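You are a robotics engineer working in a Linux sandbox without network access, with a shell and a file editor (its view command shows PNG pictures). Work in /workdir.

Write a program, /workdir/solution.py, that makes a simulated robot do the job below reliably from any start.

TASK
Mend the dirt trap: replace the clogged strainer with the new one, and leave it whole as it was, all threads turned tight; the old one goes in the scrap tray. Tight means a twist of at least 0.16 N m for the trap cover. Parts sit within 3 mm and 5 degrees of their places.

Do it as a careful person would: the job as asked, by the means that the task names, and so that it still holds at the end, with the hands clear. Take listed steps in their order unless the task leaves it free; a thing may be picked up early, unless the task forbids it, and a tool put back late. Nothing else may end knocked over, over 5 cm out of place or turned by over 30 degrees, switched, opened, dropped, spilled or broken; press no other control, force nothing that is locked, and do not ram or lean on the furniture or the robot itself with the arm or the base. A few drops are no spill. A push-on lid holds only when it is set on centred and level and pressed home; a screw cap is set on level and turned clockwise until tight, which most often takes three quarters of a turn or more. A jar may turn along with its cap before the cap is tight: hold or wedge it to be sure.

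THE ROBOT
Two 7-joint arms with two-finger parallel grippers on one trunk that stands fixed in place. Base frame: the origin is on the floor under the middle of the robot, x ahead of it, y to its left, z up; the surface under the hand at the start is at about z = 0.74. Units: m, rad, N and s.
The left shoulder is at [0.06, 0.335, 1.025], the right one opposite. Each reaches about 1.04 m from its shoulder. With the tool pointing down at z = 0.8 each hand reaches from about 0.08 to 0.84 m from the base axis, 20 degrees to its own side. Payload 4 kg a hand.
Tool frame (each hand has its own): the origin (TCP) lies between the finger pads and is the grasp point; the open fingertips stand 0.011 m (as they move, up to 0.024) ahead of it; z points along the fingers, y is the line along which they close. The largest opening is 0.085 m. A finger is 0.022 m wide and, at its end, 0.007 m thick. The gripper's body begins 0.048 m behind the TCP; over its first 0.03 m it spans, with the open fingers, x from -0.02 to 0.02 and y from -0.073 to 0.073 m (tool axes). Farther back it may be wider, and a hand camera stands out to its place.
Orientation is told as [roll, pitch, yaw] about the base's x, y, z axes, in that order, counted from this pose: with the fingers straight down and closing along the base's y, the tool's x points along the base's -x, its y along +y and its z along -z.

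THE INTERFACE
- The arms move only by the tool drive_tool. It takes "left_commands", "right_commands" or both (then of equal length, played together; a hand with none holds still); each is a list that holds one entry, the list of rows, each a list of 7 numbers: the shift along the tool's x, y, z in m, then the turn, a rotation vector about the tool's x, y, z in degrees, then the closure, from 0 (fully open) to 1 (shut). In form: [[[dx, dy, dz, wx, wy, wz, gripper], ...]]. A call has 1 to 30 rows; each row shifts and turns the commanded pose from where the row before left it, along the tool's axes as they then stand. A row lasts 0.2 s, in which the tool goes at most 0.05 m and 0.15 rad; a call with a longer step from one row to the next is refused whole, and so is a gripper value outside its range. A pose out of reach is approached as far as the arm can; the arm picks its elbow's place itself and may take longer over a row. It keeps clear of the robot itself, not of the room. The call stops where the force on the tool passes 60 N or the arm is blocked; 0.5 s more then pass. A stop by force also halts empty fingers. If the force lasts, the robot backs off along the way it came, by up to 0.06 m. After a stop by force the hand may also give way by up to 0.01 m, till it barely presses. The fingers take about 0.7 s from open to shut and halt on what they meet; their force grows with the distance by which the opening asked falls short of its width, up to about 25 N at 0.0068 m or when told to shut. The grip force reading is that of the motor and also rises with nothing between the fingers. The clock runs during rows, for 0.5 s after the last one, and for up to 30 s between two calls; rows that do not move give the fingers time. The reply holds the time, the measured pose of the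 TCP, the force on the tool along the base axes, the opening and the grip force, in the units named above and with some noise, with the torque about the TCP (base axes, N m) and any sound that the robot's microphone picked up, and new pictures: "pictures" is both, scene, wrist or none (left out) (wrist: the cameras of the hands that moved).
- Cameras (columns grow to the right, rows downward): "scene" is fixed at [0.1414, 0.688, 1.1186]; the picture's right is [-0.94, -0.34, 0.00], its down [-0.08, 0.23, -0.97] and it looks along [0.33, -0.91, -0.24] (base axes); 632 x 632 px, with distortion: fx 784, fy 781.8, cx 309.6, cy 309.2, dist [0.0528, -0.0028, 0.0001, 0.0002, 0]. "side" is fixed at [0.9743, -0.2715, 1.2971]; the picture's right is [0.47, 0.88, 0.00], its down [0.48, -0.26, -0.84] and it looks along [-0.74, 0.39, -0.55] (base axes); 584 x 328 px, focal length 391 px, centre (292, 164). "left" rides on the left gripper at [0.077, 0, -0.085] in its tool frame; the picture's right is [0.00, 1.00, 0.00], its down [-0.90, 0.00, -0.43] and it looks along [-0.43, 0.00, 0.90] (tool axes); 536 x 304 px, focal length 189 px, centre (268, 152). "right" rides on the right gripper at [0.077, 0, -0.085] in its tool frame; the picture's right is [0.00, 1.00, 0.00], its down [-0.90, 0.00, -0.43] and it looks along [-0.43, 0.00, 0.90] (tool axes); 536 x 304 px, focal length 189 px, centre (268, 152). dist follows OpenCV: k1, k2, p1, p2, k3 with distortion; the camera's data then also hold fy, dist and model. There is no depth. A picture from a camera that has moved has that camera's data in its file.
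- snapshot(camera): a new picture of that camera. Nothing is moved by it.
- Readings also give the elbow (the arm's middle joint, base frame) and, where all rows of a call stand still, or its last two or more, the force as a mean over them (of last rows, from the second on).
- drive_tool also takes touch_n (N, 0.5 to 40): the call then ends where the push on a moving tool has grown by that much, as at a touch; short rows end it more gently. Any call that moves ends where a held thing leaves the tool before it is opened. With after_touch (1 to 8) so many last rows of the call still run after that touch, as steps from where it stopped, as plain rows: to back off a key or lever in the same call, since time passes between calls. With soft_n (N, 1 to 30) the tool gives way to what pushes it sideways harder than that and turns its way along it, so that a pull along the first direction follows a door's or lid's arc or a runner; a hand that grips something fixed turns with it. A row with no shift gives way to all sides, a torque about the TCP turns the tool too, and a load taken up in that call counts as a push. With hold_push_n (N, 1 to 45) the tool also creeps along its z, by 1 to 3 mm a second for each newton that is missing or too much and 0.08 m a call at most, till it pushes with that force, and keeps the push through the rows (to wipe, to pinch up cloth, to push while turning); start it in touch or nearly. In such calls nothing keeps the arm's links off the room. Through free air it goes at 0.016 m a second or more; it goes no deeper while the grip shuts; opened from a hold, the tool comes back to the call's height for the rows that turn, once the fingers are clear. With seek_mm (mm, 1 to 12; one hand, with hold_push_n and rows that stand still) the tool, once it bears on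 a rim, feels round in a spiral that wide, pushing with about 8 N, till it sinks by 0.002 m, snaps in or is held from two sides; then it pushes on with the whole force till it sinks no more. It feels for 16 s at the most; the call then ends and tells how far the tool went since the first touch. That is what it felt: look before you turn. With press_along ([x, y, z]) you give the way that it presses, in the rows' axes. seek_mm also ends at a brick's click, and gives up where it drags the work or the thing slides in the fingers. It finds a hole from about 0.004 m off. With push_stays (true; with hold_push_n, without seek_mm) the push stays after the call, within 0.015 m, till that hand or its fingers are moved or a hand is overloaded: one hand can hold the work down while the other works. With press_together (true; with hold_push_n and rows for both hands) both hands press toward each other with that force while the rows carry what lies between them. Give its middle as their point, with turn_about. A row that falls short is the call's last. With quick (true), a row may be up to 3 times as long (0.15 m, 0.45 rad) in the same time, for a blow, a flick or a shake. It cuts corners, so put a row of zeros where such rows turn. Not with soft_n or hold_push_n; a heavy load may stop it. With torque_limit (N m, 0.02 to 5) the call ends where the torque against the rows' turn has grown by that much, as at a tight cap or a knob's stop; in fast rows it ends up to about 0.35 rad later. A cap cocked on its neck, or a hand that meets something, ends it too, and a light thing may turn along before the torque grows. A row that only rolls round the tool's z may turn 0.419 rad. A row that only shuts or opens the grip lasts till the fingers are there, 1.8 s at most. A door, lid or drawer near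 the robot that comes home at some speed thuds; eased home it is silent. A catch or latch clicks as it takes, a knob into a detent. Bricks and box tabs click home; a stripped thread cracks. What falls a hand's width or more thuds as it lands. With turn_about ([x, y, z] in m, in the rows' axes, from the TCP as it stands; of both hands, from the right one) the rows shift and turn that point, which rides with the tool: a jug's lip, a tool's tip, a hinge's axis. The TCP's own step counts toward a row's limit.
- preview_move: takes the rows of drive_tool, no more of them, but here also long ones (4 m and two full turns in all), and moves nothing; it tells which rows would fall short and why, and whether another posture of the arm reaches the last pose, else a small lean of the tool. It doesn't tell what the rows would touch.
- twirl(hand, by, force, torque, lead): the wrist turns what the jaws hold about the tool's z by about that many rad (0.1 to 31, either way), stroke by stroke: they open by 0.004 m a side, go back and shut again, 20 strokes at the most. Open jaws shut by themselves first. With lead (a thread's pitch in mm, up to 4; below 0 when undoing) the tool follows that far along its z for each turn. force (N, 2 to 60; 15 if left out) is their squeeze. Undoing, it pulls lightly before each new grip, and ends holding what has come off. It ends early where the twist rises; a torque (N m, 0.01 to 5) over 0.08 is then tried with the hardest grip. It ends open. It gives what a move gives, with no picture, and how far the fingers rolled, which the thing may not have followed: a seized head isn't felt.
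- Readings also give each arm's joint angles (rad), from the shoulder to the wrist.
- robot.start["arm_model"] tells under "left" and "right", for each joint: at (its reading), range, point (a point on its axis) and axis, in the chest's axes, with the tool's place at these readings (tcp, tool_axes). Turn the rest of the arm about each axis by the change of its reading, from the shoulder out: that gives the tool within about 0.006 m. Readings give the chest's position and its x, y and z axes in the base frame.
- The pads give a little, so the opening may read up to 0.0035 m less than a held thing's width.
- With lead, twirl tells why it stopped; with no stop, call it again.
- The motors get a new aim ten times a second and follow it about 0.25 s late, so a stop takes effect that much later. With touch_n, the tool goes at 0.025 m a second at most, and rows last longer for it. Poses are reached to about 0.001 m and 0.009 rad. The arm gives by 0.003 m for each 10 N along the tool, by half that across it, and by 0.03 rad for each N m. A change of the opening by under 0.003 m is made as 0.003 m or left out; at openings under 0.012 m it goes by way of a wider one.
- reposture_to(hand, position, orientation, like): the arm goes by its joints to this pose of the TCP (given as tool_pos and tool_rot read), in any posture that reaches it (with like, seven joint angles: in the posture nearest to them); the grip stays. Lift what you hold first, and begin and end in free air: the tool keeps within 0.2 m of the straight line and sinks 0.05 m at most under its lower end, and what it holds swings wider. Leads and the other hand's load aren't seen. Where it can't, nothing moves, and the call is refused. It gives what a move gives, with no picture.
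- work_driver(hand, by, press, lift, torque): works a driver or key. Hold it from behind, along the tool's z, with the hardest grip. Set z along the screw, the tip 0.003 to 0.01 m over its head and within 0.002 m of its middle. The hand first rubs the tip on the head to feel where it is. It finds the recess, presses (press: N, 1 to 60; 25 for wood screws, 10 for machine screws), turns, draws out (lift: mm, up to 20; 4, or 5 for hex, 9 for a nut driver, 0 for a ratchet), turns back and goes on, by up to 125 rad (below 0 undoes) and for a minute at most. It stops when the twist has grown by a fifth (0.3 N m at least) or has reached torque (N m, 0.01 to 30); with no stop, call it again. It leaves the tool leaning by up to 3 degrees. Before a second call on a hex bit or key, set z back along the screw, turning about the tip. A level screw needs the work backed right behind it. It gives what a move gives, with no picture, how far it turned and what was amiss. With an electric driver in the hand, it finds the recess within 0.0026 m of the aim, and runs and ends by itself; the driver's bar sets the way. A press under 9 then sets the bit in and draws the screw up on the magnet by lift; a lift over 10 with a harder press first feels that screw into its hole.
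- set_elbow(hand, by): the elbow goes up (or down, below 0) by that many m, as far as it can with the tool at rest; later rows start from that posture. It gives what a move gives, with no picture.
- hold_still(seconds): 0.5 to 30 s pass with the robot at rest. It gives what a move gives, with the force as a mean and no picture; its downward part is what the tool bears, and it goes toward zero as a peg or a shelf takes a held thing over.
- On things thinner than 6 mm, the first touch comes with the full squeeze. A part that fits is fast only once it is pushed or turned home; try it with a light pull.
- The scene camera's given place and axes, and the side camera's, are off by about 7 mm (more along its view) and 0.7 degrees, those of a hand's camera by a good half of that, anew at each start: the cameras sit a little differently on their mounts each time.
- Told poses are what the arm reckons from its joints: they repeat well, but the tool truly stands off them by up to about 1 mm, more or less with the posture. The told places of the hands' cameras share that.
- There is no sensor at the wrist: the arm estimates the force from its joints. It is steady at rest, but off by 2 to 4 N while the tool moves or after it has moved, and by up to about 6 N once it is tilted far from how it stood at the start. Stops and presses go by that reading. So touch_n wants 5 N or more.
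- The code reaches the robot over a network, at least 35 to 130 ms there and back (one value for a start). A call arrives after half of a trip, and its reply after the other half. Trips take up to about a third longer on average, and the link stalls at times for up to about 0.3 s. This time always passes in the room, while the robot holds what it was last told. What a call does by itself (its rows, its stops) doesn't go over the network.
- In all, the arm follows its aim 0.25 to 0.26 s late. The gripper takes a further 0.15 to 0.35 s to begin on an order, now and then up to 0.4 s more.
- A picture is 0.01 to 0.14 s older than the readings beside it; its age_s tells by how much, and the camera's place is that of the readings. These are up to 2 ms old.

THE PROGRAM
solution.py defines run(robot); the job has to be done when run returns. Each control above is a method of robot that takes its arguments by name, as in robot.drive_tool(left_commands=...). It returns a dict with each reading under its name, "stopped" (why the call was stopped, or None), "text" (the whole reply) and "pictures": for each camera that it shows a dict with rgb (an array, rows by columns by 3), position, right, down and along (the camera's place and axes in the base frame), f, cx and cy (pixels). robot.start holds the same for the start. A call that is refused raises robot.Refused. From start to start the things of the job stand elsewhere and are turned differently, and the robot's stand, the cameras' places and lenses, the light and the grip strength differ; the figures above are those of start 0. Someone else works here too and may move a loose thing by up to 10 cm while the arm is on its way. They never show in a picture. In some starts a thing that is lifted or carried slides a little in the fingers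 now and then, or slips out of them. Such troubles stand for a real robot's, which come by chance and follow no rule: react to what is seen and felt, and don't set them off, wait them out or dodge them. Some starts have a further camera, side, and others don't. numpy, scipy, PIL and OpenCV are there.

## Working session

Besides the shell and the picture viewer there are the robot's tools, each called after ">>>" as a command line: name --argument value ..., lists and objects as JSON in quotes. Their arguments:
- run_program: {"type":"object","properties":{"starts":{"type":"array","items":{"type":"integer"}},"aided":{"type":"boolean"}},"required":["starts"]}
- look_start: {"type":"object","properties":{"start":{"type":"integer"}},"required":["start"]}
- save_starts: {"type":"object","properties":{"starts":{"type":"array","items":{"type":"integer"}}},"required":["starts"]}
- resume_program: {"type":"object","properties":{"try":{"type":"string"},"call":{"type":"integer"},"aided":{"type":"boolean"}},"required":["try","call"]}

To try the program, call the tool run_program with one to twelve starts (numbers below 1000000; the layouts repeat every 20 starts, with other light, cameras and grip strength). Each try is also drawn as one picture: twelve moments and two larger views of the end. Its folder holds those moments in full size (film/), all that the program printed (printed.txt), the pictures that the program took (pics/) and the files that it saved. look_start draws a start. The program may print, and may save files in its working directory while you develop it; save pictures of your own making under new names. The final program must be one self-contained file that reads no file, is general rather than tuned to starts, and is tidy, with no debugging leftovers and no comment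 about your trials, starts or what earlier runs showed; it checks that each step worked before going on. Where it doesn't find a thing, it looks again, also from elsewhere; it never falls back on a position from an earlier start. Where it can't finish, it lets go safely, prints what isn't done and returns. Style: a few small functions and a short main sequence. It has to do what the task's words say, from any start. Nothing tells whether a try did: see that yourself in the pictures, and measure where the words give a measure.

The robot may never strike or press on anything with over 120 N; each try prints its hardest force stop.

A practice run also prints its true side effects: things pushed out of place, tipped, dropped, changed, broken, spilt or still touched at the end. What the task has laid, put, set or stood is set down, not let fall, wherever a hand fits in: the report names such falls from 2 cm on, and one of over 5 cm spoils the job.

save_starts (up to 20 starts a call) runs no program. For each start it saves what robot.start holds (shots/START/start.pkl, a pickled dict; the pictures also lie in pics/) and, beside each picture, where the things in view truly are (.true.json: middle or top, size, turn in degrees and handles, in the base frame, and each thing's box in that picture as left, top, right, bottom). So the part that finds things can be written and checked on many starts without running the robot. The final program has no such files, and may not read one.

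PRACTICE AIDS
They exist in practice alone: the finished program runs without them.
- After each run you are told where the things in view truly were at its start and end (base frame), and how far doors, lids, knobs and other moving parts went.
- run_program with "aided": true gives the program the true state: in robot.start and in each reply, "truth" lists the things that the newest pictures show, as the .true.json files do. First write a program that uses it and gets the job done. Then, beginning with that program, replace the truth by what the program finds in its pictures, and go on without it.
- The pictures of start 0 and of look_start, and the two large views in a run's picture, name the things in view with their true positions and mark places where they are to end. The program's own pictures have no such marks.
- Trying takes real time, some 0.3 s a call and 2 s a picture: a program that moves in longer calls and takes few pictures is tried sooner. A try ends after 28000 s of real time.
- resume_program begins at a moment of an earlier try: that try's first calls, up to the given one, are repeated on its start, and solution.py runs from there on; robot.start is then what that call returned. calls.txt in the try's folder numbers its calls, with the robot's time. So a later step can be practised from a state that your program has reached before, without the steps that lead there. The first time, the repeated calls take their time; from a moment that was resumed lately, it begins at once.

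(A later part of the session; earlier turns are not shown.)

>>> run_program --starts '[0,1,2,3,4,5,6,7,8,9,10,11]' --aided true

```text
start 0: the program ran to its end; ended at 382 s after 66 calls; force stops 0; side effects: none; picture: runs/006_start0/film.png
truly, at the start (base frame, m): new strainer middle [0.516, -0.064, 0.768], turned -67.0 degrees; trap cover middle [0.42, 0.01, 0.812], turned -180.0 degrees; trap scrap top [0.575, 0.05, 0.744], turned -180.0 degrees; scrap tray middle [0.575, 0.05, 0.754], turned -180.0 degrees; dial lid middle [0.82, -0.05, 0.746], turned -180.0 degrees
truly, at the end (base frame, m): new strainer middle [0.421, 0.009, 0.798], turned -30.0 degrees; trap cover middle [0.42, 0.01, 0.812], turned -72.0 degrees; clogged strainer middle [0.56, 0.039, 0.772], turned -180.0 degrees; trap scrap top [0.575, 0.05, 0.744], turned -180.0 degrees; scrap tray middle [0.575, 0.05, 0.754], turned -180.0 degrees; dial lid middle [0.82, -0.05, 0.746], turned -180.0 degrees
.77, 0.826]}
go t 267.6 right [0.4196, 0.0105, 0.8897] [0.002, 0.0, 0.0] F [-0.1, -0.1, -1.2] w 0.06 0.0  
over trap cover t 269.4 right [0.3256, -0.08, 0.8895] [0.002, -0.002, 0.0] F [0.7, -0.2, 0.2] w 0.0848 0.0  
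near trap cover t 271.2 right [0.3249, -0.0801, 0.8338] [0.0, 0.002, 0.0] F [1.2, -1.1, 1.9] w 0.0848 0.0  
near trap cover t 272.2 right [0.3261, -0.0797, 0.8137] [0.002, 0.0, 0.0] F [0.4, -0.1, 1.8] w 0.0848 0.0  
near trap cover t 273.1 right [0.3262, -0.0796, 0.8057] [0.002, 0.002, 0.0] F [0.3, 0.3, 2.0] w 0.0848 0.0  
near trap cover t 274.5 right [0.3262, -0.0798, 0.7718] [0.002, 0.002, 0.0] F [0.1, -0.3, 2.1] w 0.0848 0.1  
gripped trap cover t 276.6 right [0.3262, -0.0798, 0.7721] [0.002, 0.0, 0.0] F [-0.1, -0.4, 1.9] w 0.0488 24.1 HELD trap  [ 0.2 -0.2 10.1] tilt 0 yaw -77.0 
lifted trap cover t 278.6 right [0.3259, -0.0804, 0.8752] [0.002, 0.0, 0.0] F [-0.6, 0.9, -2.8] w 0.0488 23.7 HELD trap  [-0.1 -0.6 10.2] tilt 0 yaw -77.0 
half t 279.8 right [0.3729, -0.0351, 0.8745] [0.0, 0.002, 0.0] F [-1.1, -0.8, -0.5] w 0.0488 23.9 HELD trap  [-0.1  0.1 10.5] tilt 0 yaw -77.0 
carried trap cover t 281.0 right [0.4202, 0.01, 0.875] [0.0, 0.002, 0.0] F [-0.4, -2.3, -1.2] w 0.0488 24.1 HELD trap  [ 0.2  0.  10. ] tilt 0 yaw -77.0 
aim t 281.8 right [0.4201, 0.0098, 0.8754] [0.002, 0.0, 0.0] F [-0.6, -2.7, -0.5] w 0.0488 24.1 HELD trap  [ 0.1 -0.8 10.4] tilt 0 yaw -77.0 
low trap cover t 284.0 right [0.4208, 0.0095, 0.8358] [0.002, 0.0, 0.0] F [0.7, -0.8, 1.0] w 0.0488 24.4 HELD trap  [ 0.8 -0.5  9.8] tilt 0 yaw -77.0 
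touch t 286.0 right [0.4202, 0.0106, 0.8284] [0.0, 0.0, 0.0] F [-0.5, 0.0, 2.3] w 0.0488 24.0 HELD trap  [ 0.2 -0.6 10.4] tilt 0 yaw -77.0 STOP stopped in row 7 (right hand): the force on the tool changed by as much as was asked; the commanded pose now lies on the row's line, as far along as the tool got
twirl{'by': 25, 'force': 30, 'lead': 2, 'torque': 0.25} t 355.7 right [0.4203, 0.0104, 0.8222] [0.01, -0.007, 0.862] F [-0.2, 0.7, 1.0] w 0.0732 0.0 HELD trap  [ 0.6 -0.1 10.2] tilt 0 yaw -27.0 
     ['fingers rolled: 17.977', 'strokes: 6']
twirl{'by': 25, 'force': 30, 'lead': 2, 'torque': 0.25} t 380.6 right [0.4205, 0.0107, 0.8223] [-0.004, -0.003, -3.035] F [-0.6, 0.5, 1.0] w 0.0732 0.1 HELD trap  [-0.5  0.7 10.3] tilt 0 yaw -72.0 STOP the twist at the wrist rose to the torque asked for
     ['fingers rolled: 0.75', 'strokes: 3']
end t 382.0 right [0.4202, 0.01, 0.9203] [-0.005, -0.003, -3.035] F [1.2, 0.0, -0.5] w 0.0772 0.0

start 1: the program ran to its end; ended at 220 s after 16 calls; force stops 0; side effects: none; picture: runs/006_start1/film.png
truly, at the start (base frame, m): new strainer middle [0.364, -0.17, 0.768], turned 161.0 degrees; trap cover middle [0.47, -0.09, 0.812], turned 180.0 degrees; trap scrap top [0.625, -0.05, 0.744], turned -180.0 degrees; scrap tray middle [0.625, -0.05, 0.754], turned -180.0 degrees
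truly, at the end (base frame, m): new strainer middle [0.364, -0.17, 0.768], turned 161.0 degrees; trap cover middle [0.47, -0.09, 0.818], turned -139.0 degrees; trap scrap top [0.625, -0.05, 0.744], turned -180.0 degrees; scrap tray middle [0.625, -0.05, 0.754], turned -180.0 degrees
[-0.004, -0.002, 0.0] F [-1.9, -0.6, -1.3] w 0.0853 0.0  
calib t 6.8 right [0.4996, -0.0402, 0.8902] [0.295, 0.005, 0.004] F [-2.1, -1.0, -2.4] w 0.0853 0.0  
calib t 9.3 right [0.4703, -0.0897, 0.8796] [0.0, -0.003, 1.199] F [-0.6, -0.5, -1.1] w 0.0853 0.0  
calib t 11.7 right [0.52, -0.0904, 0.8796] [-0.004, 0.298, -0.007] F [-1.7, 0.8, 0.2] w 0.0853 0.1  
calib t 13.1 right [0.5054, -0.091, 0.8793] [-0.033, 0.216, -0.338] F [-0.2, -0.1, 0.5] w 0.0853 0.0  
calib t 15.1 right [0.4933, -0.0978, 0.8809] [0.108, 0.091, 0.524] F [-2.4, 0.0, -0.9] w 0.0853 0.1  
calib t 16.0 right [0.4785, -0.0959, 0.8232] [0.106, 0.092, 0.52] F [0.0, 0.1, -0.5] w 0.0853 0.1  
gripped on t 17.9 right [0.4758, -0.0883, 0.8266] [0.114, 0.087, 0.529] F [-7.1, 9.5, 4.4] w 0.052 36.4 HELD trap  [ 4.6 -0.3 15.1] tilt 0 yaw 180.0 
twirl{'by': -25, 'force': 30, 'lead': -2} t 94.7 right [0.4717, -0.0903, 0.8381] [-0.017, 0.136, -0.351] F [-2.2, 0.2, -0.8] w 0.064 0.1 HELD trap  [-1.2  0.1 21.1] tilt 0 yaw -33.0 
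     ['fingers rolled: -14.853', 'strokes: 6']
twirl{'by': -25, 'force': 30, 'lead': -2} t 151.2 right [0.472, -0.0878, 0.8468] [-0.117, 0.058, -1.388] F [-0.1, 1.4, -1.3] w 0.0724 0.1 HELD trap  [-3.5  1.  28.7] tilt 0 yaw -142.0 STOP it turns too hard, or the strokes slip, at about 1.10 N m
     ['fingers rolled: -4.381', 'strokes: 5']
twirl{'by': -25, 'force': 30, 'lead': -2} t 216.1 right [0.4775, -0.0922, 0.8644] [-0.13, -0.003, -1.844] F [-2.7, -0.4, -1.3] w 0.0 29.3 HELD trap  [ 0.2 -1.7 47. ] tilt 0 yaw -139.0 STOP the grip shut on nothing
     ['fingers rolled: -3.77', 'strokes: 6']
lifted trap cover t 216.8 right [0.4771, -0.0924, 0.8744] [-0.13, -0.003, -1.844] F [-0.1, 1.0, -1.8] w 0.0 29.3 HELD trap  [ 0.6 -0.1 56.9] tilt 0 yaw -139.0 
LOST trap cover
{'new strainer': {'name': 'new strainer', 'centre': [0.364, -0.17, 0.768], 'size': [0.03, 0.03, 0.056], 'yaw': 161.0, 'tilt': 0, 'foot_top_z': [0.74, 0.796]}, 'trap cover': {'name': 'trap cover', 'centre': [0.47, -0.09, 0.818], 'size': [0.05, 0.05, 0.044], 'yaw': -139.0, 'tilt': 0, 'foot_top_z': [0.796, 0.84]}, 'trap scrap': {'name': 'trap scrap', 'top': [0.625, -0.05, 0.744], 'size': [0.094, 0.124], 'yaw': -180.0}, 'scrap tray': {'name': 'scrap tray', 'centre': [0.625, -0.05, 0.754], 'size': [0.1, 0.13, 0.028], 'yaw': -180.0, 'tilt': 0, 'foot_top_z': [0.74, 0.768]}, 'dial lid': {'name': 'dial lid', 'centre': [0.87, -0.15, 0.746], 'size': [0.056, 0.056, 0.012], 'yaw': 180.0, 'tilt': 0, 'foot_top_z': [0.74, 0.752]}}

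start 2: the program ran to its end; ended at 225 s after 61 calls; force stops 0; side effects: none; picture: runs/006_start2/film.png
truly, at the start (base frame, m): new strainer middle [0.392, 0.099, 0.768], turned 88.0 degrees; trap cover middle [0.42, 0.01, 0.812], turned -180.0 degrees; trap scrap top [0.278, 0.023, 0.744], turned 95.0 degrees; scrap tray middle [0.278, 0.023, 0.754], turned 95.0 degrees
truly, at the end (base frame, m): new strainer middle [0.42, 0.011, 0.798], turned 161.0 degrees; trap cover middle [0.43, -0.12, 0.762], turned 0.0 degrees; clogged strainer middle [0.267, 0.007, 0.772], turned 180.0 degrees; trap scrap top [0.278, 0.023, 0.744], turned 95.0 degrees; scrap tray middle [0.278, 0.023, 0.754], turned 95.0 degrees
rip t 209.8 right [0.4201, 0.0109, 0.8276] [-0.002, 0.0, 0.0] F [-0.5, 1.4, 1.0] w 0.0592 0.1 HELD new s [ 0.1  0.2 29.6] tilt 0 yaw 161.0 
left new strainer t 210.8 right [0.4206, 0.0108, 0.8809] [-0.002, 0.0, 0.0] F [0.3, 0.3, -2.7] w 0.0592 0.1  
    {'name': 'new strainer', 'centre': [0.42, 0.011, 0.798], 'size': [0.03, 0.03, 0.056], 'yaw': 161.0, 'tilt': 0, 'foot_top_z': [0.77, 0.826]}
go t 211.5 right [0.4206, 0.0108, 0.8899] [-0.002, 0.0, 0.0] F [0.6, 1.3, -1.1] w 0.0592 0.0  
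over trap cover t 213.1 right [0.4309, -0.1203, 0.8897] [0.002, -0.002, 0.002] F [0.2, 0.5, 0.6] w 0.0851 0.0  
near trap cover t 214.8 right [0.4305, -0.1204, 0.834] [-0.002, 0.0, 0.0] F [-0.1, 0.7, 1.4] w 0.0851 0.0  
near trap cover t 216.0 right [0.4313, -0.1202, 0.8137] [-0.002, 0.002, 0.0] F [0.9, 1.5, -0.2] w 0.0851 0.0  
near trap cover t 216.8 right [0.4316, -0.1202, 0.8059] [-0.002, 0.0, 0.0] F [-0.5, 1.3, 0.0] w 0.0851 0.1  
near trap cover t 218.2 right [0.4308, -0.1207, 0.7724] [-0.002, 0.0, 0.0] F [-1.3, 2.2, 0.3] w 0.0851 0.1  
gripped trap cover t 220.2 right [0.4309, -0.1204, 0.7728] [-0.002, 0.0, 0.0] F [-1.4, 2.4, 2.9] w 0.05 39.5 HELD trap  [-0.1  0.4 10.8] tilt 0 yaw 0.0 
lifted trap cover t 221.5 right [0.4312, -0.12, 0.8282] [0.0, -0.004, 0.002] F [-1.6, -0.4, -0.4] w 0.0226 2.0 HELD trap  [ 1.5  0.  66.2] tilt 0 yaw 0.0 STOP stopped in row 4 (right hand): the held thing left the tool; the commanded pose is now the measured one
half t 222.6 right [0.4256, -0.0552, 0.8514] [-0.002, -0.004, 0.002] F [-0.2, 1.5, -0.7] w 0.0 32.4 HELD trap  [ -3.9 -64.6  89.5] tilt 0 yaw 0.0 
LOST trap cover
{'new strainer': {'name': 'new strainer', 'centre': [0.42, 0.011, 0.798], 'size': [0.03, 0.03, 0.056], 'yaw': 161.0, 'tilt': 0, 'foot_top_z': [0.77, 0.826]}, 'trap cover': {'name': 'trap cover', 'centre': [0.43, -0.12, 0.762], 'size': [0.05, 0.05, 0.044], 'yaw': 0.0, 'tilt': 0, 'foot_top_z': [0.74, 0.784]}, 'trap scrap': {'name': 'trap scrap', 'top': [0.278, 0.023, 0.744], 'size': [0.094, 0.124], 'yaw': 95.0}, 'scrap tray': {'name': 'scrap tray', 'centre': [0.278, 0.023, 0.754], 'size': [0.1, 0.13, 0.028], 'yaw': 95.0, 'tilt': 0, 'foot_top_z': [0.74, 0.768]}, 'dial lid': {'name': 'dial lid', 'centre': [0.82, -0.05, 0.746], 'size': [0.056, 0.056, 0.012], 'yaw': -180.0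, 'tilt': 0, 'foot_top_z': [0.74, 0.752]}, 'clogged strainer': {'name': 'clogged strainer', 'centre': [0.267, 0.007, 0.772], 'size': [0.03, 0.03, 0.056], 'yaw': 180.0, 'tilt': 0, 'foot_top_z': [0.744, 0.8]}}

start 3: the program ran to its end; ended at 323 s after 65 calls; force stops 0; side effects: none; picture: runs/006_start3/film.png
truly, at the start (base frame, m): new strainer middle [0.389, -0.03, 0.768], turned -1.0 degrees; trap cover middle [0.52, -0.09, 0.812], turned -180.0 degrees; trap scrap top [0.675, -0.05, 0.744], turned -180.0 degrees; scrap tray middle [0.675, -0.05, 0.754], turned -180.0 degrees
truly, at the end (base frame, m): new strainer middle [0.519, -0.09, 0.798], turned -1.0 degrees; trap cover middle [0.52, -0.09, 0.812], turned 4.0 degrees; clogged strainer middle [0.658, -0.059, 0.772], turned -180.0 degrees; trap scrap top [0.675, -0.05, 0.744], turned -180.0 degrees; scrap tray middle [0.675, -0.05, 0.754], turned -180.0 degrees; dial lid middle [0.92, -0.15, 0.746], turned -180.0 degrees
.826]}
go t 210.4 right [0.5197, -0.0903, 0.8899] [-0.004, -0.003, 0.0] F [-0.9, -0.1, -1.6] w 0.06 0.0  
over trap cover t 212.0 right [0.4264, -0.18, 0.89] [0.0, -0.001, -0.002] F [-1.1, 1.5, -2.0] w 0.0852 0.1  
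near trap cover t 213.8 right [0.426, -0.1803, 0.8346] [-0.002, 0.003, 0.0] F [0.0, 1.8, 0.0] w 0.0852 0.2  
near trap cover t 214.9 right [0.4256, -0.1803, 0.8138] [-0.002, 0.003, 0.0] F [-0.6, -0.4, -0.2] w 0.0848 0.0  
near trap cover t 215.7 right [0.4265, -0.1806, 0.8062] [-0.003, 0.001, 0.0] F [-1.6, -1.1, 0.5] w 0.0848 0.1  
near trap cover t 217.1 right [0.4256, -0.1799, 0.7716] [-0.002, 0.003, 0.0] F [-0.7, -1.2, -0.8] w 0.0848 0.1  
gripped trap cover t 219.0 right [0.4255, -0.1799, 0.7717] [-0.003, 0.001, 0.0] F [-0.8, -1.4, -0.7] w 0.0499 22.9 HELD trap  [-0.5 -0.1  9.7] tilt 0 yaw 1.0 
lifted trap cover t 220.9 right [0.4263, -0.1797, 0.8754] [-0.002, 0.003, 0.0] F [0.3, -0.7, -1.6] w 0.0499 22.4 HELD trap  [ 0.3 -0.3  9.4] tilt 0 yaw 1.0 
half t 222.1 right [0.4739, -0.1344, 0.8748] [-0.003, 0.003, 0.0] F [-0.5, 1.6, -2.9] w 0.0499 22.3 HELD trap  [-0.1  0.4  9.8] tilt 0 yaw 1.0 
carried trap cover t 223.4 right [0.52, -0.0903, 0.8751] [0.0, 0.0, 0.0] F [-0.7, 0.3, -2.7] w 0.0499 22.7 HELD trap  [ 0.   0.3 10.1] tilt 0 yaw 1.0 
aim t 224.2 right [0.5199, -0.0905, 0.8752] [0.0, 0.0, 0.0] F [-0.7, 0.3, -2.8] w 0.0499 22.5 HELD trap  [-0.1  0.5 10.2] tilt 0 yaw 1.0 
low trap cover t 226.3 right [0.5204, -0.0903, 0.8356] [0.0, 0.0, 0.0] F [-0.5, 0.7, -2.5] w 0.0499 23.1 HELD trap  [0.4 0.3 9.6] tilt 0 yaw 1.0 
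touch t 228.3 right [0.5199, -0.0901, 0.8282] [0.0, 0.0, 0.0] F [-1.5, 1.4, -1.5] w 0.0499 22.4 HELD trap  [-0.1  0.1 10.2] tilt 0 yaw 1.0 STOP stopped in row 7 (right hand): the force on the tool changed by as much as was asked; the commanded pose now lies on the row's line, as far along as the tool got
twirl{'by': 25, 'force': 30, 'lead': 2, 'torque': 0.25} t 297.6 right [0.5198, -0.09, 0.8237] [0.002, 0.009, 0.874] F [-1.1, -0.1, 0.1] w 0.0744 0.1 HELD trap  [-0.2 -0.2 11.7] tilt 0 yaw 51.0 
     ['fingers rolled: 17.977', 'strokes: 6']
twirl{'by': 25, 'force': 30, 'lead': 2, 'torque': 0.25} t 321.8 right [0.5195, -0.09, 0.8235] [0.007, -0.005, -3.058] F [-0.8, 1.3, 1.2] w 0.0744 0.1 HELD trap  [ 0.6 -0.  11.5] tilt 0 yaw 4.0 STOP the twist at the wrist rose to the torque asked for
     ['fingers rolled: 0.716', 'strokes: 3']
end t 323.1 right [0.5193, -0.0904, 0.9205] [0.007, -0.005, -3.058] F [0.8, 0.8, -1.2] w 0.0772 0.1

start 4: the program ran to its end; ended at 224 s after 17 calls; force stops 0; side effects: none; picture: runs/006_start4/film.png
truly, at the start (base frame, m): new strainer middle [0.708, -0.052, 0.768], turned 20.0 degrees; trap cover middle [0.573, -0.05, 0.812], turned -135.0 degrees; trap scrap top [0.654, 0.088, 0.744], turned -135.0 degrees; scrap tray middle [0.654, 0.088, 0.754], turned -135.0 degrees
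truly, at the end (base frame, m): new strainer middle [0.708, -0.052, 0.768], turned 20.0 degrees; trap cover middle [0.573, -0.05, 0.818], turned -95.0 degrees; trap scrap top [0.654, 0.088, 0.744], turned -135.0 degrees; scrap tray middle [0.654, 0.088, 0.754], turned -135.0 degrees; dial lid middle [0.898, 0.191, 0.746], turned -135.0 degrees
0.309, -0.03] F [-0.4, 2.7, -1.6] w 0.0853 0.1  
calib t 13.5 right [0.5741, -0.0501, 0.8807] [0.0, 0.007, -1.222] F [0.4, 0.6, -0.2] w 0.0853 0.0  
calib t 16.0 right [0.5731, -0.0491, 0.8798] [0.0, 0.0, -0.007] F [-1.1, 0.3, -1.4] w 0.0853 0.1  
calib t 17.0 right [0.573, -0.0499, 0.8223] [0.0, 0.002, -0.01] F [-0.2, 0.8, -0.4] w 0.0853 0.0  
gripped on t 19.0 right [0.5729, -0.0496, 0.8222] [0.002, 0.002, -0.009] F [0.0, 0.3, -0.7] w 0.0492 36.3 HELD trap  [-0.1 -0.4 10.2] tilt 0 yaw -135.0 
twirl{'by': -25, 'force': 30, 'lead': -2} t 84.3 right [0.5729, -0.0495, 0.826] [-0.005, 0.007, 0.705] F [0.7, 1.1, -1.2] w 0.0732 0.0 HELD trap  [ 0.2 -0.4 11. ] tilt 0 yaw 86.0 
     ['fingers rolled: -10.14', 'strokes: 5']
twirl{'by': -25, 'force': 30, 'lead': -2} t 170.5 right [0.573, -0.0494, 0.8296] [0.0, -0.016, -2.267] F [0.4, 0.7, -1.0] w 0.0728 0.0 HELD trap  [-0.3  0.4 11.6] tilt 0 yaw -96.0 STOP it turns too hard, or the strokes slip, at about 1.36 N m
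     ['fingers rolled: -9.512', 'strokes: 7']
twirl{'by': -25, 'force': 30, 'lead': -2} t 184.9 right [0.5726, -0.0491, 0.8302] [-0.007, -0.01, -1.783] F [0.2, 0.6, -1.1] w 0.0736 0.0 HELD trap  [-0.7  0.7 12.2] tilt 0 yaw -95.0 STOP it turns too hard, or the strokes slip, at about 1.29 N m
     ['fingers rolled: -0.506', 'strokes: 2']
twirl{'by': -25, 'force': 30, 'lead': -2} t 219.4 right [0.5717, -0.0506, 0.8324] [0.005, 0.002, -2.419] F [-0.3, 0.8, -0.4] w 0.0732 0.1 HELD trap  [ 1.3  0.3 14.4] tilt 0 yaw -95.0 STOP it turns too hard, or the strokes slip, at about 1.50 N m
     ['fingers rolled: -1.414', 'strokes: 4']
lifted trap cover t 221.1 right [0.5723, -0.0509, 0.8752] [0.005, -0.005, -2.419] F [0.2, 1.0, -0.2] w 0.0 29.6 HELD trap  [ 1.4 -0.5 57.2] tilt 0 yaw -95.0 
LOST trap cover
{'new strainer': {'name': 'new strainer', 'centre': [0.708, -0.052, 0.768], 'size': [0.03, 0.03, 0.056], 'yaw': 20.0, 'tilt': 0, 'foot_top_z': [0.74, 0.796]}, 'trap cover': {'name': 'trap cover', 'centre': [0.573, -0.05, 0.818], 'size': [0.05, 0.05, 0.044], 'yaw': -95.0, 'tilt': 0, 'foot_top_z': [0.796, 0.84]}, 'trap scrap': {'name': 'trap scrap', 'top': [0.654, 0.088, 0.744], 'size': [0.094, 0.124], 'yaw': -135.0}, 'scrap tray': {'name': 'scrap tray', 'centre': [0.654, 0.088, 0.754], 'size': [0.1, 0.13, 0.028], 'yaw': -135.0, 'tilt': 0, 'foot_top_z': [0.74, 0.768]}, 'dial lid': {'name': 'dial lid', 'centre': [0.898, 0.191, 0.746], 'size': [0.056, 0.056, 0.012], 'yaw': -135.0, 'tilt': 0, 'foot_top_z': [0.74, 0.752]}}

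start 5: the program ran to its end; ended at 310 s after 65 calls; force stops 0; side effects: none; picture: runs/006_start5/film.png
truly, at the start (base frame, m): new strainer middle [0.28, -0.041, 0.768], turned -65.0 degrees; trap cover middle [0.42, 0.01, 0.812], turned -180.0 degrees; trap scrap top [0.338, 0.139, 0.744], turned 48.0 degrees; scrap tray middle [0.338, 0.139, 0.754], turned 48.0 degrees
truly, at the end (base frame, m): new strainer middle [0.419, 0.011, 0.798], turned -65.0 degrees; trap cover middle [0.42, 0.01, 0.812], turned 102.0 degrees; clogged strainer middle [0.328, 0.122, 0.772], turned -180.0 degrees; trap scrap top [0.338, 0.139, 0.744], turned 48.0 degrees; scrap tray middle [0.338, 0.139, 0.754], turned 48.0 degrees
0.8897] [0.0, 0.0, 0.0] F [0.5, -0.9, 0.3] w 0.0599 0.0  
over trap cover t 197.0 right [0.3936, -0.1171, 0.8889] [0.0, -0.005, 1.37] F [3.1, -1.7, 0.5] w 0.0848 0.0  
near trap cover t 198.8 right [0.3935, -0.1165, 0.8338] [0.002, -0.003, 1.367] F [-0.1, -1.0, 1.6] w 0.0848 0.0  
near trap cover t 199.8 right [0.3927, -0.1164, 0.8137] [0.002, -0.003, 1.367] F [-1.0, -2.2, 1.5] w 0.0848 0.0  
near trap cover t 200.6 right [0.3932, -0.1166, 0.8056] [0.002, -0.003, 1.367] F [2.4, -1.0, 1.7] w 0.0848 0.1  
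near trap cover t 202.0 right [0.3931, -0.1168, 0.7711] [0.002, -0.003, 1.367] F [0.7, -0.6, 1.0] w 0.0848 0.0  
gripped trap cover t 204.1 right [0.3932, -0.1168, 0.7716] [0.0, -0.005, 1.367] F [0.8, -0.7, 0.9] w 0.0497 25.3 HELD trap  [ 0.1 -0.8  9.6] tilt 0 yaw 177.0 
lifted trap cover t 206.2 right [0.3933, -0.1173, 0.8755] [0.002, -0.003, 1.367] F [0.1, -1.2, 0.3] w 0.0497 25.2 HELD trap  [-0.4 -0.6  9.5] tilt 0 yaw 177.0 
half t 207.4 right [0.4069, -0.0532, 0.875] [0.002, -0.003, 1.367] F [0.7, -1.6, 0.7] w 0.0497 25.1 HELD trap  [-0.4 -1.1 10. ] tilt 0 yaw 177.0 
carried trap cover t 210.0 right [0.42, 0.0095, 0.8754] [-0.004, -0.002, 0.0] F [1.5, -0.7, 0.2] w 0.0497 25.4 HELD trap  [-1.  -0.5  9.4] tilt 0 yaw 98.0 
aim t 210.8 right [0.4189, 0.0098, 0.8754] [-0.003, -0.002, -0.007] F [1.7, -1.3, 0.0] w 0.0497 25.1 HELD trap  [-1.1  0.2  9.4] tilt 0 yaw 98.0 
low trap cover t 213.0 right [0.4192, 0.0102, 0.8355] [-0.003, -0.002, -0.007] F [0.2, -1.8, 0.0] w 0.0497 24.9 HELD trap  [-0.8 -0.2  9.5] tilt 0 yaw 98.0 
touch t 215.0 right [0.4191, 0.0105, 0.8279] [-0.005, -0.003, -0.005] F [-0.1, 0.2, 1.7] w 0.0491 25.0 HELD trap  [-0.9 -0.4  9.9] tilt 0 yaw 98.0 STOP stopped in row 7 (right hand): the force on the tool changed by as much as was asked; the commanded pose now lies on the row's line, as far along as the tool got
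twirl{'by': 25, 'force': 30, 'lead': 2, 'torque': 0.25} t 284.0 right [0.4191, 0.0095, 0.8232] [0.009, 0.009, 0.864] F [0.7, -0.4, 0.9] w 0.0736 0.1 HELD trap  [-1.1 -0.5 11.2] tilt 0 yaw 150.0 
     ['fingers rolled: 17.977', 'strokes: 6']
twirl{'by': 25, 'force': 30, 'lead': 2, 'torque': 0.25} t 308.4 right [0.4183, 0.0104, 0.8238] [-0.002, -0.011, -3.114] F [1.2, -1.0, 0.8] w 0.0733 0.2 HELD trap  [ 1.8  0.5 11.8] tilt 0 yaw 102.0 STOP the twist at the wrist rose to the torque asked for
     ['fingers rolled: 0.75', 'strokes: 3']
end t 309.8 right [0.4182, 0.0098, 0.9204] [-0.004, -0.009, -3.114] F [1.1, 0.8, 0.5] w 0.0763 0.2

start 6: the program ran to its end; ended at 197 s after 45 calls; force stops 0; side effects: none; picture: runs/006_start6/film.png
truly, at the start (base frame, m): new strainer middle [0.549, 0.092, 0.768], turned 32.0 degrees; trap cover middle [0.52, 0.01, 0.812], turned -180.0 degrees; trap scrap top [0.675, 0.05, 0.744], turned -180.0 degrees; scrap tray middle [0.675, 0.05, 0.754], turned -180.0 degrees
truly, at the end (base frame, m): new strainer middle [0.542, 0.106, 0.768], turned 67.0 degrees; trap cover middle [0.425, 0.097, 0.762], turned -177.0 degrees; clogged strainer middle [0.657, 0.058, 0.772], turned 180.0 degrees; trap scrap top [0.675, 0.05, 0.744], turned -180.0 degrees; scrap tray middle [0.675, 0.05, 0.754], turned -180.0 degrees
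 0.3  1.1 30.4] tilt 0 yaw 180.0 
left clogged strainer t 182.7 left [0.6546, 0.0555, 0.8706] [0.0, -0.002, -0.009] F [-0.3, -0.7, -0.9] w 0.0596 0.0  
    {'name': 'clogged strainer', 'centre': [0.657, 0.058, 0.772], 'size': [0.03, 0.03, 0.056], 'yaw': 180.0, 'tilt': 0, 'foot_top_z': [0.744, 0.8]}
go t 183.7 left [0.6526, 0.0537, 0.8846] [0.002, -0.003, -0.023] F [0.1, -0.3, -0.5] w 0.0596 0.1  
over new strainer t 184.9 left [0.6523, 0.0536, 0.8845] [0.002, -0.003, -0.023] F [-0.7, 0.0, -0.6] w 0.0851 0.1  
near new strainer t 186.9 left [0.6325, 0.0933, 0.842] [0.002, -0.003, -0.023] F [-0.6, -0.3, -0.2] w 0.0683 0.1  
near new strainer t 188.3 left [0.6021, 0.1066, 0.8237] [0.0, -0.005, -0.023] F [1.1, 0.2, 0.0] w 0.0683 0.2  
near new strainer t 189.5 left [0.5801, 0.1067, 0.8171] [0.0, -0.005, -0.023] F [1.7, 0.2, -0.4] w 0.0683 0.1  
near new strainer t 190.6 left [0.567, 0.103, 0.7969] [0.002, -0.003, -0.023] F [0.5, -1.1, -0.5] w 0.0683 0.0  
gripped new strainer t 192.6 left [0.5672, 0.103, 0.7973] [0.002, -0.003, -0.023] F [0.6, -1.0, -0.7] w 0.0 28.5 HELD new s [25.4  2.4 29.2] tilt 0 yaw 67.0 
lifted new strainer t 194.2 left [0.5672, 0.1029, 0.8715] [0.002, -0.005, -0.023] F [0.4, -0.4, -1.1] w 0.0 27.9 HELD new s [ 25.8   2.3 103.4] tilt 0 yaw 67.0 
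LOST new strainer
{'new strainer': {'name': 'new strainer', 'centre': [0.542, 0.106, 0.768], 'size': [0.03, 0.03, 0.056], 'yaw': 67.0, 'tilt': 0, 'foot_top_z': [0.74, 0.796]}, 'trap cover': {'name': 'trap cover', 'centre': [0.425, 0.097, 0.762], 'size': [0.05, 0.05, 0.044], 'yaw': -177.0, 'tilt': 0, 'foot_top_z': [0.74, 0.784]}, 'trap scrap': {'name': 'trap scrap', 'top': [0.675, 0.05, 0.744], 'size': [0.094, 0.124], 'yaw': -180.0}, 'scrap tray': {'name': 'scrap tray', 'centre': [0.675, 0.05, 0.754], 'size': [0.1, 0.13, 0.028], 'yaw': -180.0, 'tilt': 0, 'foot_top_z': [0.74, 0.768]}, 'dial lid': {'name': 'dial lid', 'centre': [0.92, -0.05, 0.746], 'size': [0.056, 0.056, 0.012], 'yaw': -180.0, 'tilt': 0, 'foot_top_z': [0.74, 0.752]}, 'clogged strainer': {'name': 'clogged strainer', 'centre': [0.657, 0.058, 0.772], 'size': [0.03, 0.03, 0.056], 'yaw': 180.0, 'tilt': 0, 'foot_top_z': [0.744, 0.8]}, 'head ring': {'name': 'head ring', 'centre': [1.01, -0.03, 0.771], 'size': [0.057, 0.057, 0.063], 'yaw': -180.0, 'tilt': 0, 'foot_top_z': [0.74, 0.803]}, 'seal ring': {'name': 'seal ring', 'centre': [1.015, 0.09, 0.752], 'size': [0.057, 0.057, 0.005], 'yaw': -180.0, 'tilt': 0, 'foot_top_z': [0.75, 0.755]}}

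start 7: the program ran to its end; ended at 200 s after 17 calls; force stops 0; side effects: none; picture: runs/006_start7/film.png
truly, at the start (base frame, m): new strainer middle [0.501, -0.007, 0.768], turned 86.0 degrees; trap cover middle [0.57, -0.09, 0.812], turned -180.0 degrees; trap scrap top [0.725, -0.05, 0.744], turned -180.0 degrees
truly, at the end (base frame, m): new strainer middle [0.501, -0.007, 0.768], turned 86.0 degrees; trap cover middle [0.57, -0.09, 0.818], turned -140.0 degrees; trap scrap top [0.725, -0.05, 0.744], turned -180.0 degrees; scrap tray middle [0.725, -0.05, 0.754], turned -180.0 degrees; dial lid middle [0.97, -0.15, 0.746], turned -180.0 degrees
04, -0.028] F [-0.5, 0.3, 1.3] w 0.0851 0.1  
calib t 14.4 right [0.57, -0.0894, 0.8802] [0.002, 0.002, -1.215] F [1.3, -0.9, 0.1] w 0.0851 0.0  
calib t 16.8 right [0.5705, -0.0898, 0.8799] [0.005, 0.007, -0.007] F [-1.0, 0.0, -0.5] w 0.0851 0.1  
calib t 17.7 right [0.5705, -0.09, 0.8222] [0.004, 0.005, -0.01] F [-1.5, 1.8, 1.3] w 0.0851 0.0  
gripped on t 19.8 right [0.5701, -0.0891, 0.8224] [0.006, 0.002, -0.01] F [1.6, 1.7, -0.2] w 0.0499 38.5 HELD trap  [ 0.1 -1.  10.4] tilt 0 yaw -180.0 
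twirl{'by': -25, 'force': 30, 'lead': -2} t 84.5 right [0.5692, -0.0891, 0.8261] [-0.007, -0.003, 0.702] F [0.9, 0.5, 0.2] w 0.0739 0.1 HELD trap  [ 0.  -1.1 11.1] tilt 0 yaw 42.0 
     ['fingers rolled: -10.14', 'strokes: 5']
twirl{'by': -25, 'force': 30, 'lead': -2} t 168.8 right [0.5692, -0.0889, 0.8304] [0.0, 0.01, -1.981] F [-0.2, 2.1, -1.1] w 0.0739 0.1 HELD trap  [-0.8  1.2 12.4] tilt 0 yaw -140.0 STOP it turns too hard, or the strokes slip, at about 1.53 N m
     ['fingers rolled: -9.913', 'strokes: 7']
twirl{'by': -25, 'force': 30, 'lead': -2} t 182.5 right [0.5697, -0.0899, 0.8311] [0.002, 0.015, -1.618] F [-2.4, 1.4, 1.5] w 0.0739 0.1 HELD trap  [-0.3  0.3 13.1] tilt 0 yaw -139.0 STOP it turns too hard, or the strokes slip, at about 1.25 N m
     ['fingers rolled: -0.384', 'strokes: 2']
twirl{'by': -25, 'force': 30, 'lead': -2} t 196.1 right [0.5703, -0.0896, 0.8315] [0.002, 0.021, -1.484] F [0.4, 0.5, 0.6] w 0.073 0.0 HELD trap  [-0.7 -0.4 13.5] tilt 0 yaw -140.0 STOP it turns too hard, or the strokes slip, at about 1.48 N m
     ['fingers rolled: -0.105', 'strokes: 2']
lifted trap cover t 197.7 right [0.5698, -0.0894, 0.8752] [-0.002, 0.018, -1.482] F [-0.3, 0.4, 0.0] w 0.0 31.6 HELD trap  [-1.6  0.3 57.2] tilt 0 yaw -140.0 
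LOST trap cover
{'new strainer': {'name': 'new strainer', 'centre': [0.501, -0.007, 0.768], 'size': [0.03, 0.03, 0.056], 'yaw': 86.0, 'tilt': 0, 'foot_top_z': [0.74, 0.796]}, 'trap cover': {'name': 'trap cover', 'centre': [0.57, -0.09, 0.818], 'size': [0.05, 0.05, 0.044], 'yaw': -140.0, 'tilt': 0, 'foot_top_z': [0.796, 0.84]}, 'trap scrap': {'name': 'trap scrap', 'top': [0.725, -0.05, 0.744], 'size': [0.094, 0.124], 'yaw': -180.0}, 'scrap tray': {'name': 'scrap tray', 'centre': [0.725, -0.05, 0.754], 'size': [0.1, 0.13, 0.028], 'yaw': -180.0, 'tilt': 0, 'foot_top_z': [0.74, 0.768]}, 'dial lid': {'name': 'dial lid', 'centre': [0.97, -0.15, 0.746], 'size': [0.056, 0.056, 0.012], 'yaw': -180.0, 'tilt': 0, 'foot_top_z': [0.74, 0.752]}}

start 8: the program ran to its end; ended at 170 s after 16 calls; force stops 0; side effects: none; picture: runs/006_start8/film.png
truly, at the start (base frame, m): new strainer middle [0.477, -0.106, 0.768], turned -7.0 degrees; trap cover middle [0.57, -0.14, 0.812], turned -180.0 degrees; trap scrap top [0.725, -0.1, 0.744], turned -180.0 degrees; scrap tray middle [0.725, -0.1, 0.754], turned -180.0 degrees
truly, at the end (base frame, m): new strainer middle [0.477, -0.106, 0.768], turned -7.0 degrees; trap cover middle [0.57, -0.14, 0.818], turned 146.0 degrees; trap scrap top [0.725, -0.1, 0.744], turned -180.0 degrees; scrap tray middle [0.725, -0.1, 0.754], turned -180.0 degrees
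, -0.002] F [-2.1, -0.6, 0.0] w 0.0851 0.1  
calib t 9.3 right [0.57, -0.14, 0.8792] [0.0, -0.005, 1.203] F [0.6, 0.2, -0.8] w 0.0851 0.0  
calib t 12.1 right [0.6201, -0.1401, 0.8803] [-0.002, 0.298, -0.004] F [-0.6, 0.6, -0.3] w 0.0851 0.1  
calib t 13.3 right [0.6125, -0.1421, 0.8801] [-0.014, 0.265, -0.131] F [0.5, -1.3, -1.5] w 0.0851 0.1  
calib t 15.1 right [0.5978, -0.1503, 0.8815] [0.131, 0.098, 0.649] F [-0.6, -1.4, 0.0] w 0.0851 0.1  
calib t 16.0 right [0.5816, -0.1492, 0.8237] [0.129, 0.101, 0.646] F [-2.2, -1.5, 1.0] w 0.0851 0.1  
gripped on t 17.9 right [0.5754, -0.1383, 0.8294] [0.15, 0.098, 0.66] F [-14.3, 10.7, 10.0] w 0.052 29.5 HELD trap  [ 3.6 -0.7 17.9] tilt 0 yaw 180.0 
twirl{'by': -25, 'force': 30, 'lead': -2} t 92.3 right [0.5725, -0.1402, 0.8416] [-0.007, 0.168, -0.222] F [-2.3, -1.1, -1.2] w 0.0653 0.0 HELD trap  [-1.7 -0.2 24.7] tilt 0 yaw -38.0 
     ['fingers rolled: -14.853', 'strokes: 6']
twirl{'by': -25, 'force': 30, 'lead': -2} t 137.0 right [0.5751, -0.1359, 0.8492] [-0.162, -0.018, -1.887] F [-1.6, -0.9, -0.8] w 0.0744 0.0 HELD trap  [-4.9  1.5 31.5] tilt 0 yaw -173.0 STOP it turns too hard, or the strokes slip, at about 0.98 N m
     ['fingers rolled: -4.032', 'strokes: 4']
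twirl{'by': -25, 'force': 30, 'lead': -2} t 165.8 right [0.5434, -0.1201, 0.8531] [-0.065, 0.154, -0.579] F [-1.7, 0.7, 0.4] w 0.0 20.3 HELD trap  [-38.1  -0.2  29.7] tilt 0 yaw 146.0 STOP the grip shut on nothing
     ['fingers rolled: -1.292', 'strokes: 3']
lifted trap cover t 167.0 right [0.5436, -0.1204, 0.8756] [-0.063, 0.152, -0.579] F [-1.8, -2.0, -1.2] w 0.0 24.2 HELD trap  [-41.2   1.3  52. ] tilt 0 yaw 146.0 STOP stopped in row 2 (right hand): the held thing left the tool; the commanded pose is now the measured one
LOST trap cover
{'new strainer': {'name': 'new strainer', 'centre': [0.477, -0.106, 0.768], 'size': [0.03, 0.03, 0.056], 'yaw': -7.0, 'tilt': 0, 'foot_top_z': [0.74, 0.796]}, 'trap cover': {'name': 'trap cover', 'centre': [0.57, -0.14, 0.818], 'size': [0.05, 0.05, 0.044], 'yaw': 146.0, 'tilt': 0, 'foot_top_z': [0.796, 0.84]}, 'trap scrap': {'name': 'trap scrap', 'top': [0.725, -0.1, 0.744], 'size': [0.094, 0.124], 'yaw': -180.0}, 'scrap tray': {'name': 'scrap tray', 'centre': [0.725, -0.1, 0.754], 'size': [0.1, 0.13, 0.028], 'yaw': -180.0, 'tilt': 0, 'foot_top_z': [0.74, 0.768]}, 'dial lid': {'name': 'dial lid', 'centre': [0.97, -0.2, 0.746], 'size': [0.056, 0.056, 0.012], 'yaw': -180.0, 'tilt': 0, 'foot_top_z': [0.74, 0.752]}}

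start 9: the program ran to its end; ended at 304 s after 65 calls; force stops 0; side effects: none; picture: runs/006_start9/film.png
truly, at the start (base frame, m): new strainer middle [0.274, 0.109, 0.768], turned 145.0 degrees; trap cover middle [0.42, 0.06, 0.812], turned -180.0 degrees; trap scrap top [0.404, 0.188, 0.744], turned -132.0 degrees; scrap tray middle [0.404, 0.188, 0.754], turned -132.0 degrees
truly, at the end (base frame, m): new strainer middle [0.421, 0.06, 0.798], turned 145.0 degrees; trap cover middle [0.42, 0.06, 0.812], turned 142.0 degrees; clogged strainer middle [0.394, 0.172, 0.772], turned 179.0 degrees; trap scrap top [0.404, 0.188, 0.744], turned -132.0 degrees; scrap tray middle [0.404, 0.188, 0.754], turned -132.0 degrees; dial lid middle [0.82, 0.0, 0.746], turned -180.0 degrees
.77, 0.826]}
go t 190.1 right [0.4207, 0.0597, 0.8903] [-0.002, -0.005, 0.0] F [0.6, 1.1, 0.5] w 0.0597 0.0  
over trap cover t 191.9 right [0.3262, -0.0293, 0.8905] [0.0, 0.0, 0.759] F [0.5, 0.1, 1.4] w 0.085 0.1  
near trap cover t 193.7 right [0.3253, -0.0292, 0.8332] [0.0, 0.002, 0.759] F [0.3, 0.5, 0.8] w 0.085 0.1  
near trap cover t 194.6 right [0.3255, -0.0295, 0.8134] [0.0, 0.002, 0.759] F [0.2, 0.1, 1.5] w 0.085 0.1  
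near trap cover t 195.3 right [0.3256, -0.0294, 0.8061] [0.0, 0.002, 0.759] F [0.5, 0.4, 1.1] w 0.085 0.1  
near trap cover t 196.7 right [0.3262, -0.0287, 0.772] [0.0, 0.002, 0.759] F [0.9, 1.4, 1.2] w 0.085 0.0  
gripped trap cover t 198.8 right [0.3262, -0.0288, 0.7723] [0.0, 0.002, 0.759] F [0.6, 1.4, 1.5] w 0.0491 31.2 HELD trap  [ 0.3 -0.  10.3] tilt 0 yaw -179.0 
lifted trap cover t 200.7 right [0.3268, -0.0288, 0.8754] [0.0, 0.0, 0.759] F [0.3, 0.6, -0.8] w 0.0491 31.1 HELD trap  [-0.  -0.3 10.4] tilt 0 yaw -179.0 
half t 201.9 right [0.374, 0.0158, 0.8749] [0.0, 0.002, 0.759] F [0.0, 1.5, 0.0] w 0.0491 31.1 HELD trap  [ 0.5 -0.6  9.9] tilt 0 yaw -179.0 
carried trap cover t 203.6 right [0.4195, 0.06, 0.8744] [0.005, -0.002, -0.002] F [0.3, 0.6, 0.8] w 0.0491 30.6 HELD trap  [ 0.5 -0.1 10.4] tilt 0 yaw 137.0 
aim t 204.4 right [0.4207, 0.0605, 0.8745] [0.005, -0.002, 0.0] F [0.6, 0.8, 0.7] w 0.0491 31.9 HELD trap  [ 0.7 -0.6 10.5] tilt 0 yaw 137.0 
low trap cover t 206.5 right [0.4202, 0.0602, 0.8364] [0.005, -0.002, 0.0] F [0.7, 0.9, 0.7] w 0.0491 31.4 HELD trap  [ 0.2 -0.2  9.4] tilt 0 yaw 137.0 
touch t 208.5 right [0.4203, 0.0599, 0.8285] [0.003, 0.0, 0.0] F [0.3, 1.6, 1.2] w 0.0491 31.2 HELD trap  [ 0.3  0.1 10.5] tilt 0 yaw 137.0 STOP stopped in row 7 (right hand): the force on the tool changed by as much as was asked; the commanded pose now lies on the row's line, as far along as the tool got
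twirl{'by': 25, 'force': 30, 'lead': 2, 'torque': 0.25} t 277.4 right [0.4197, 0.0602, 0.8226] [-0.009, -0.006, 0.868] F [0.7, 0.5, 0.3] w 0.0733 0.1 HELD trap  [ 0.  -0.3 10.6] tilt 0 yaw -173.0 
     ['fingers rolled: 17.977', 'strokes: 6']
twirl{'by': 25, 'force': 30, 'lead': 2, 'torque': 0.25} t 302.9 right [0.4198, 0.0604, 0.8226] [0.003, 0.002, -2.004] F [0.3, 0.2, 0.3] w 0.0733 0.1 HELD trap  [-0.3  0.3 10.6] tilt 0 yaw 142.0 STOP the twist at the wrist rose to the torque asked for
     ['fingers rolled: 0.559', 'strokes: 2']
end t 304.2 right [0.42, 0.0598, 0.9204] [0.003, 0.003, -2.004] F [-0.1, 0.0, 0.3] w 0.0768 0.0

start 10: the program ran to its end; ended at 206 s after 18 calls; force stops 0; side effects: none; picture: runs/006_start10/film.png
truly, at the start (base frame, m): new strainer middle [0.638, -0.118, 0.768], turned -126.0 degrees; trap cover middle [0.573, -0.05, 0.812], turned -135.0 degrees; trap scrap top [0.654, 0.088, 0.744], turned -135.0 degrees; scrap tray middle [0.654, 0.088, 0.754], turned -135.0 degrees
truly, at the end (base frame, m): new strainer middle [0.638, -0.118, 0.768], turned -126.0 degrees; trap cover middle [0.573, -0.05, 0.818], turned -98.0 degrees; trap scrap top [0.654, 0.088, 0.744], turned -135.0 degrees; scrap tray middle [0.654, 0.088, 0.754], turned -135.0 degrees
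5734, -0.0501, 0.8216] [0.0, -0.002, -0.014] F [-0.6, 1.1, -2.9] w 0.0851 0.0  
gripped on t 21.2 right [0.5732, -0.0501, 0.8222] [0.0, 0.0, -0.014] F [-0.1, -3.6, -1.9] w 0.0492 38.6 HELD trap  [ 0.2  0.1 10.2] tilt 0 yaw -135.0 
twirl{'by': -25, 'force': 30, 'lead': -2} t 86.3 right [0.5732, -0.0504, 0.8257] [-0.011, 0.005, 0.698] F [0.5, -0.3, -1.5] w 0.0733 0.0 HELD trap  [-0.2  0.6 10.7] tilt 0 yaw 87.0 
     ['fingers rolled: -10.14', 'strokes: 5']
twirl{'by': -25, 'force': 30, 'lead': -2} t 171.9 right [0.5732, -0.0502, 0.8306] [0.0, -0.003, -2.251] F [-0.4, 0.5, -0.8] w 0.0729 0.1 HELD trap  [ 0.1 -0.3 12.6] tilt 0 yaw -96.0 STOP it turns too hard, or the strokes slip, at about 1.27 N m
     ['fingers rolled: -9.512', 'strokes: 7']
twirl{'by': -25, 'force': 30, 'lead': -2} t 185.7 right [0.5731, -0.0513, 0.8309] [0.002, -0.002, -1.761] F [1.2, -1.5, -0.7] w 0.0739 0.0 HELD trap  [ 1.3 -0.4 12.9] tilt 0 yaw -95.0 STOP it turns too hard, or the strokes slip, at about 1.26 N m
     ['fingers rolled: -0.506', 'strokes: 2']
twirl{'by': -25, 'force': 30, 'lead': -2} t 200.0 right [0.574, -0.0525, 0.8318] [0.002, -0.003, -1.262] F [-1.9, 0.8, -1.0] w 0.0739 0.0 HELD trap  [ 2.7 -0.2 13.8] tilt 0 yaw -96.0 STOP it turns too hard, or the strokes slip, at about 1.27 N m
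     ['fingers rolled: -0.506', 'strokes: 2']
lifted trap cover t 201.8 right [0.574, -0.0526, 0.8549] [-0.005, -0.003, -1.262] F [8.1, 5.5, -22.6] w 0.0502 38.2 HELD trap  [ 2.9  0.  36.9] tilt 0 yaw -96.0 
half t 202.9 right [0.5228, -0.0759, 0.8788] [-0.003, -0.007, -1.262] F [-1.7, -0.2, -1.7] w 0.0175 1.6 HELD trap  [ 9.8 55.9 60.6] tilt 0 yaw -98.0 STOP stopped in row 3 (right hand): the held thing left the tool; the commanded pose is now the measured one
LOST trap cover
{'new strainer': {'name': 'new strainer', 'centre': [0.638, -0.118, 0.768], 'size': [0.03, 0.03, 0.056], 'yaw': -126.0, 'tilt': 0, 'foot_top_z': [0.74, 0.796]}, 'trap cover': {'name': 'trap cover', 'centre': [0.573, -0.05, 0.818], 'size': [0.05, 0.05, 0.044], 'yaw': -98.0, 'tilt': 0, 'foot_top_z': [0.796, 0.84]}, 'trap scrap': {'name': 'trap scrap', 'top': [0.654, 0.088, 0.744], 'size': [0.094, 0.124], 'yaw': -135.0}, 'scrap tray': {'name': 'scrap tray', 'centre': [0.654, 0.088, 0.754], 'size': [0.1, 0.13, 0.028], 'yaw': -135.0, 'tilt': 0, 'foot_top_z': [0.74, 0.768]}, 'dial lid': {'name': 'dial lid', 'centre': [0.898, 0.191, 0.746], 'size': [0.056, 0.056, 0.012], 'yaw': -135.0, 'tilt': 0, 'foot_top_z': [0.74, 0.752]}}

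start 11: the program ran to its end; ended at 201 s after 17 calls; force stops 0; side effects: none; picture: runs/006_start11/film.png
truly, at the start (base frame, m): new strainer middle [0.285, -0.024, 0.768], turned -148.0 degrees; trap cover middle [0.42, 0.01, 0.812], turned -180.0 degrees; trap scrap top [0.575, 0.05, 0.744], turned -180.0 degrees; scrap tray middle [0.575, 0.05, 0.754], turned -180.0 degrees
truly, at the end (base frame, m): new strainer middle [0.285, -0.024, 0.768], turned -148.0 degrees; trap cover middle [0.42, 0.01, 0.818], turned -109.0 degrees; trap scrap top [0.575, 0.05, 0.744], turned -180.0 degrees; scrap tray middle [0.575, 0.05, 0.754], turned -180.0 degrees
02, 0.302, 0.0] F [-0.9, 1.4, 0.4] w 0.0853 0.1  
calib t 13.1 right [0.42, 0.0101, 0.8811] [-0.002, 0.002, -1.201] F [-0.2, 0.9, 0.0] w 0.0853 0.0  
calib t 15.5 right [0.4205, 0.0099, 0.8804] [0.003, -0.004, 0.005] F [-0.3, 1.7, 0.2] w 0.0853 0.1  
calib t 16.4 right [0.42, 0.0101, 0.8221] [0.002, -0.004, 0.002] F [-0.3, 2.1, 0.3] w 0.0853 0.1  
gripped on t 18.3 right [0.4203, 0.0106, 0.8222] [0.003, -0.002, 0.002] F [1.1, 4.5, 0.8] w 0.0499 39.0 HELD trap  [ 0.3 -0.6 10.2] tilt 0 yaw -180.0 
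twirl{'by': -25, 'force': 30, 'lead': -2} t 83.7 right [0.42, 0.0104, 0.8272] [0.009, -0.007, 1.238] F [-0.5, 1.0, -0.8] w 0.0739 0.0 HELD trap  [ 0.5 -0.2 12.2] tilt 0 yaw 71.0 
     ['fingers rolled: -10.647', 'strokes: 5']
twirl{'by': -25, 'force': 30, 'lead': -2} t 169.3 right [0.4205, 0.0098, 0.8326] [0.002, 0.021, -1.154] F [0.2, 1.6, -1.2] w 0.0739 0.0 HELD trap  [ 0.1 -0.4 14.6] tilt 0 yaw -110.0 STOP it turns too hard, or the strokes slip, at about 1.26 N m
     ['fingers rolled: -9.844', 'strokes: 7']
twirl{'by': -25, 'force': 30, 'lead': -2} t 182.7 right [0.4209, 0.0101, 0.8327] [0.005, 0.03, -0.995] F [-0.8, 0.7, -0.2] w 0.0728 0.1 HELD trap  [-0.  -0.9 14.7] tilt 0 yaw -112.0 STOP it turns too hard, or the strokes slip, at about 1.36 N m
     ['fingers rolled: -0.122', 'strokes: 2']
twirl{'by': -25, 'force': 30, 'lead': -2} t 196.7 right [0.4206, 0.0102, 0.8335] [0.007, 0.032, -0.505] F [-0.4, 1.1, -0.4] w 0.0737 0.1 HELD trap  [-0.1 -0.6 15.5] tilt 0 yaw -110.0 STOP it turns too hard, or the strokes slip, at about 1.25 N m
     ['fingers rolled: -0.506', 'strokes: 2']
lifted trap cover t 198.5 right [0.4209, 0.0101, 0.8752] [0.009, 0.039, -0.505] F [-0.6, 0.9, -1.6] w 0.0 29.1 HELD trap  [-1.5 -1.  57.2] tilt 0 yaw -109.0 
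LOST trap cover
{'new strainer': {'name': 'new strainer', 'centre': [0.285, -0.024, 0.768], 'size': [0.03, 0.03, 0.056], 'yaw': -148.0, 'tilt': 0, 'foot_top_z': [0.74, 0.796]}, 'trap cover': {'name': 'trap cover', 'centre': [0.42, 0.01, 0.818], 'size': [0.05, 0.05, 0.044], 'yaw': -109.0, 'tilt': 0, 'foot_top_z': [0.796, 0.84]}, 'trap scrap': {'name': 'trap scrap', 'top': [0.575, 0.05, 0.744], 'size': [0.094, 0.124], 'yaw': -180.0}, 'scrap tray': {'name': 'scrap tray', 'centre': [0.575, 0.05, 0.754], 'size': [0.1, 0.13, 0.028], 'yaw': -180.0, 'tilt': 0, 'foot_top_z': [0.74, 0.768]}, 'dial lid': {'name': 'dial lid', 'centre': [0.82, -0.05, 0.746], 'size': [0.056, 0.056, 0.012], 'yaw': -180.0, 'tilt': 0, 'foot_top_z': [0.74, 0.752]}}
```

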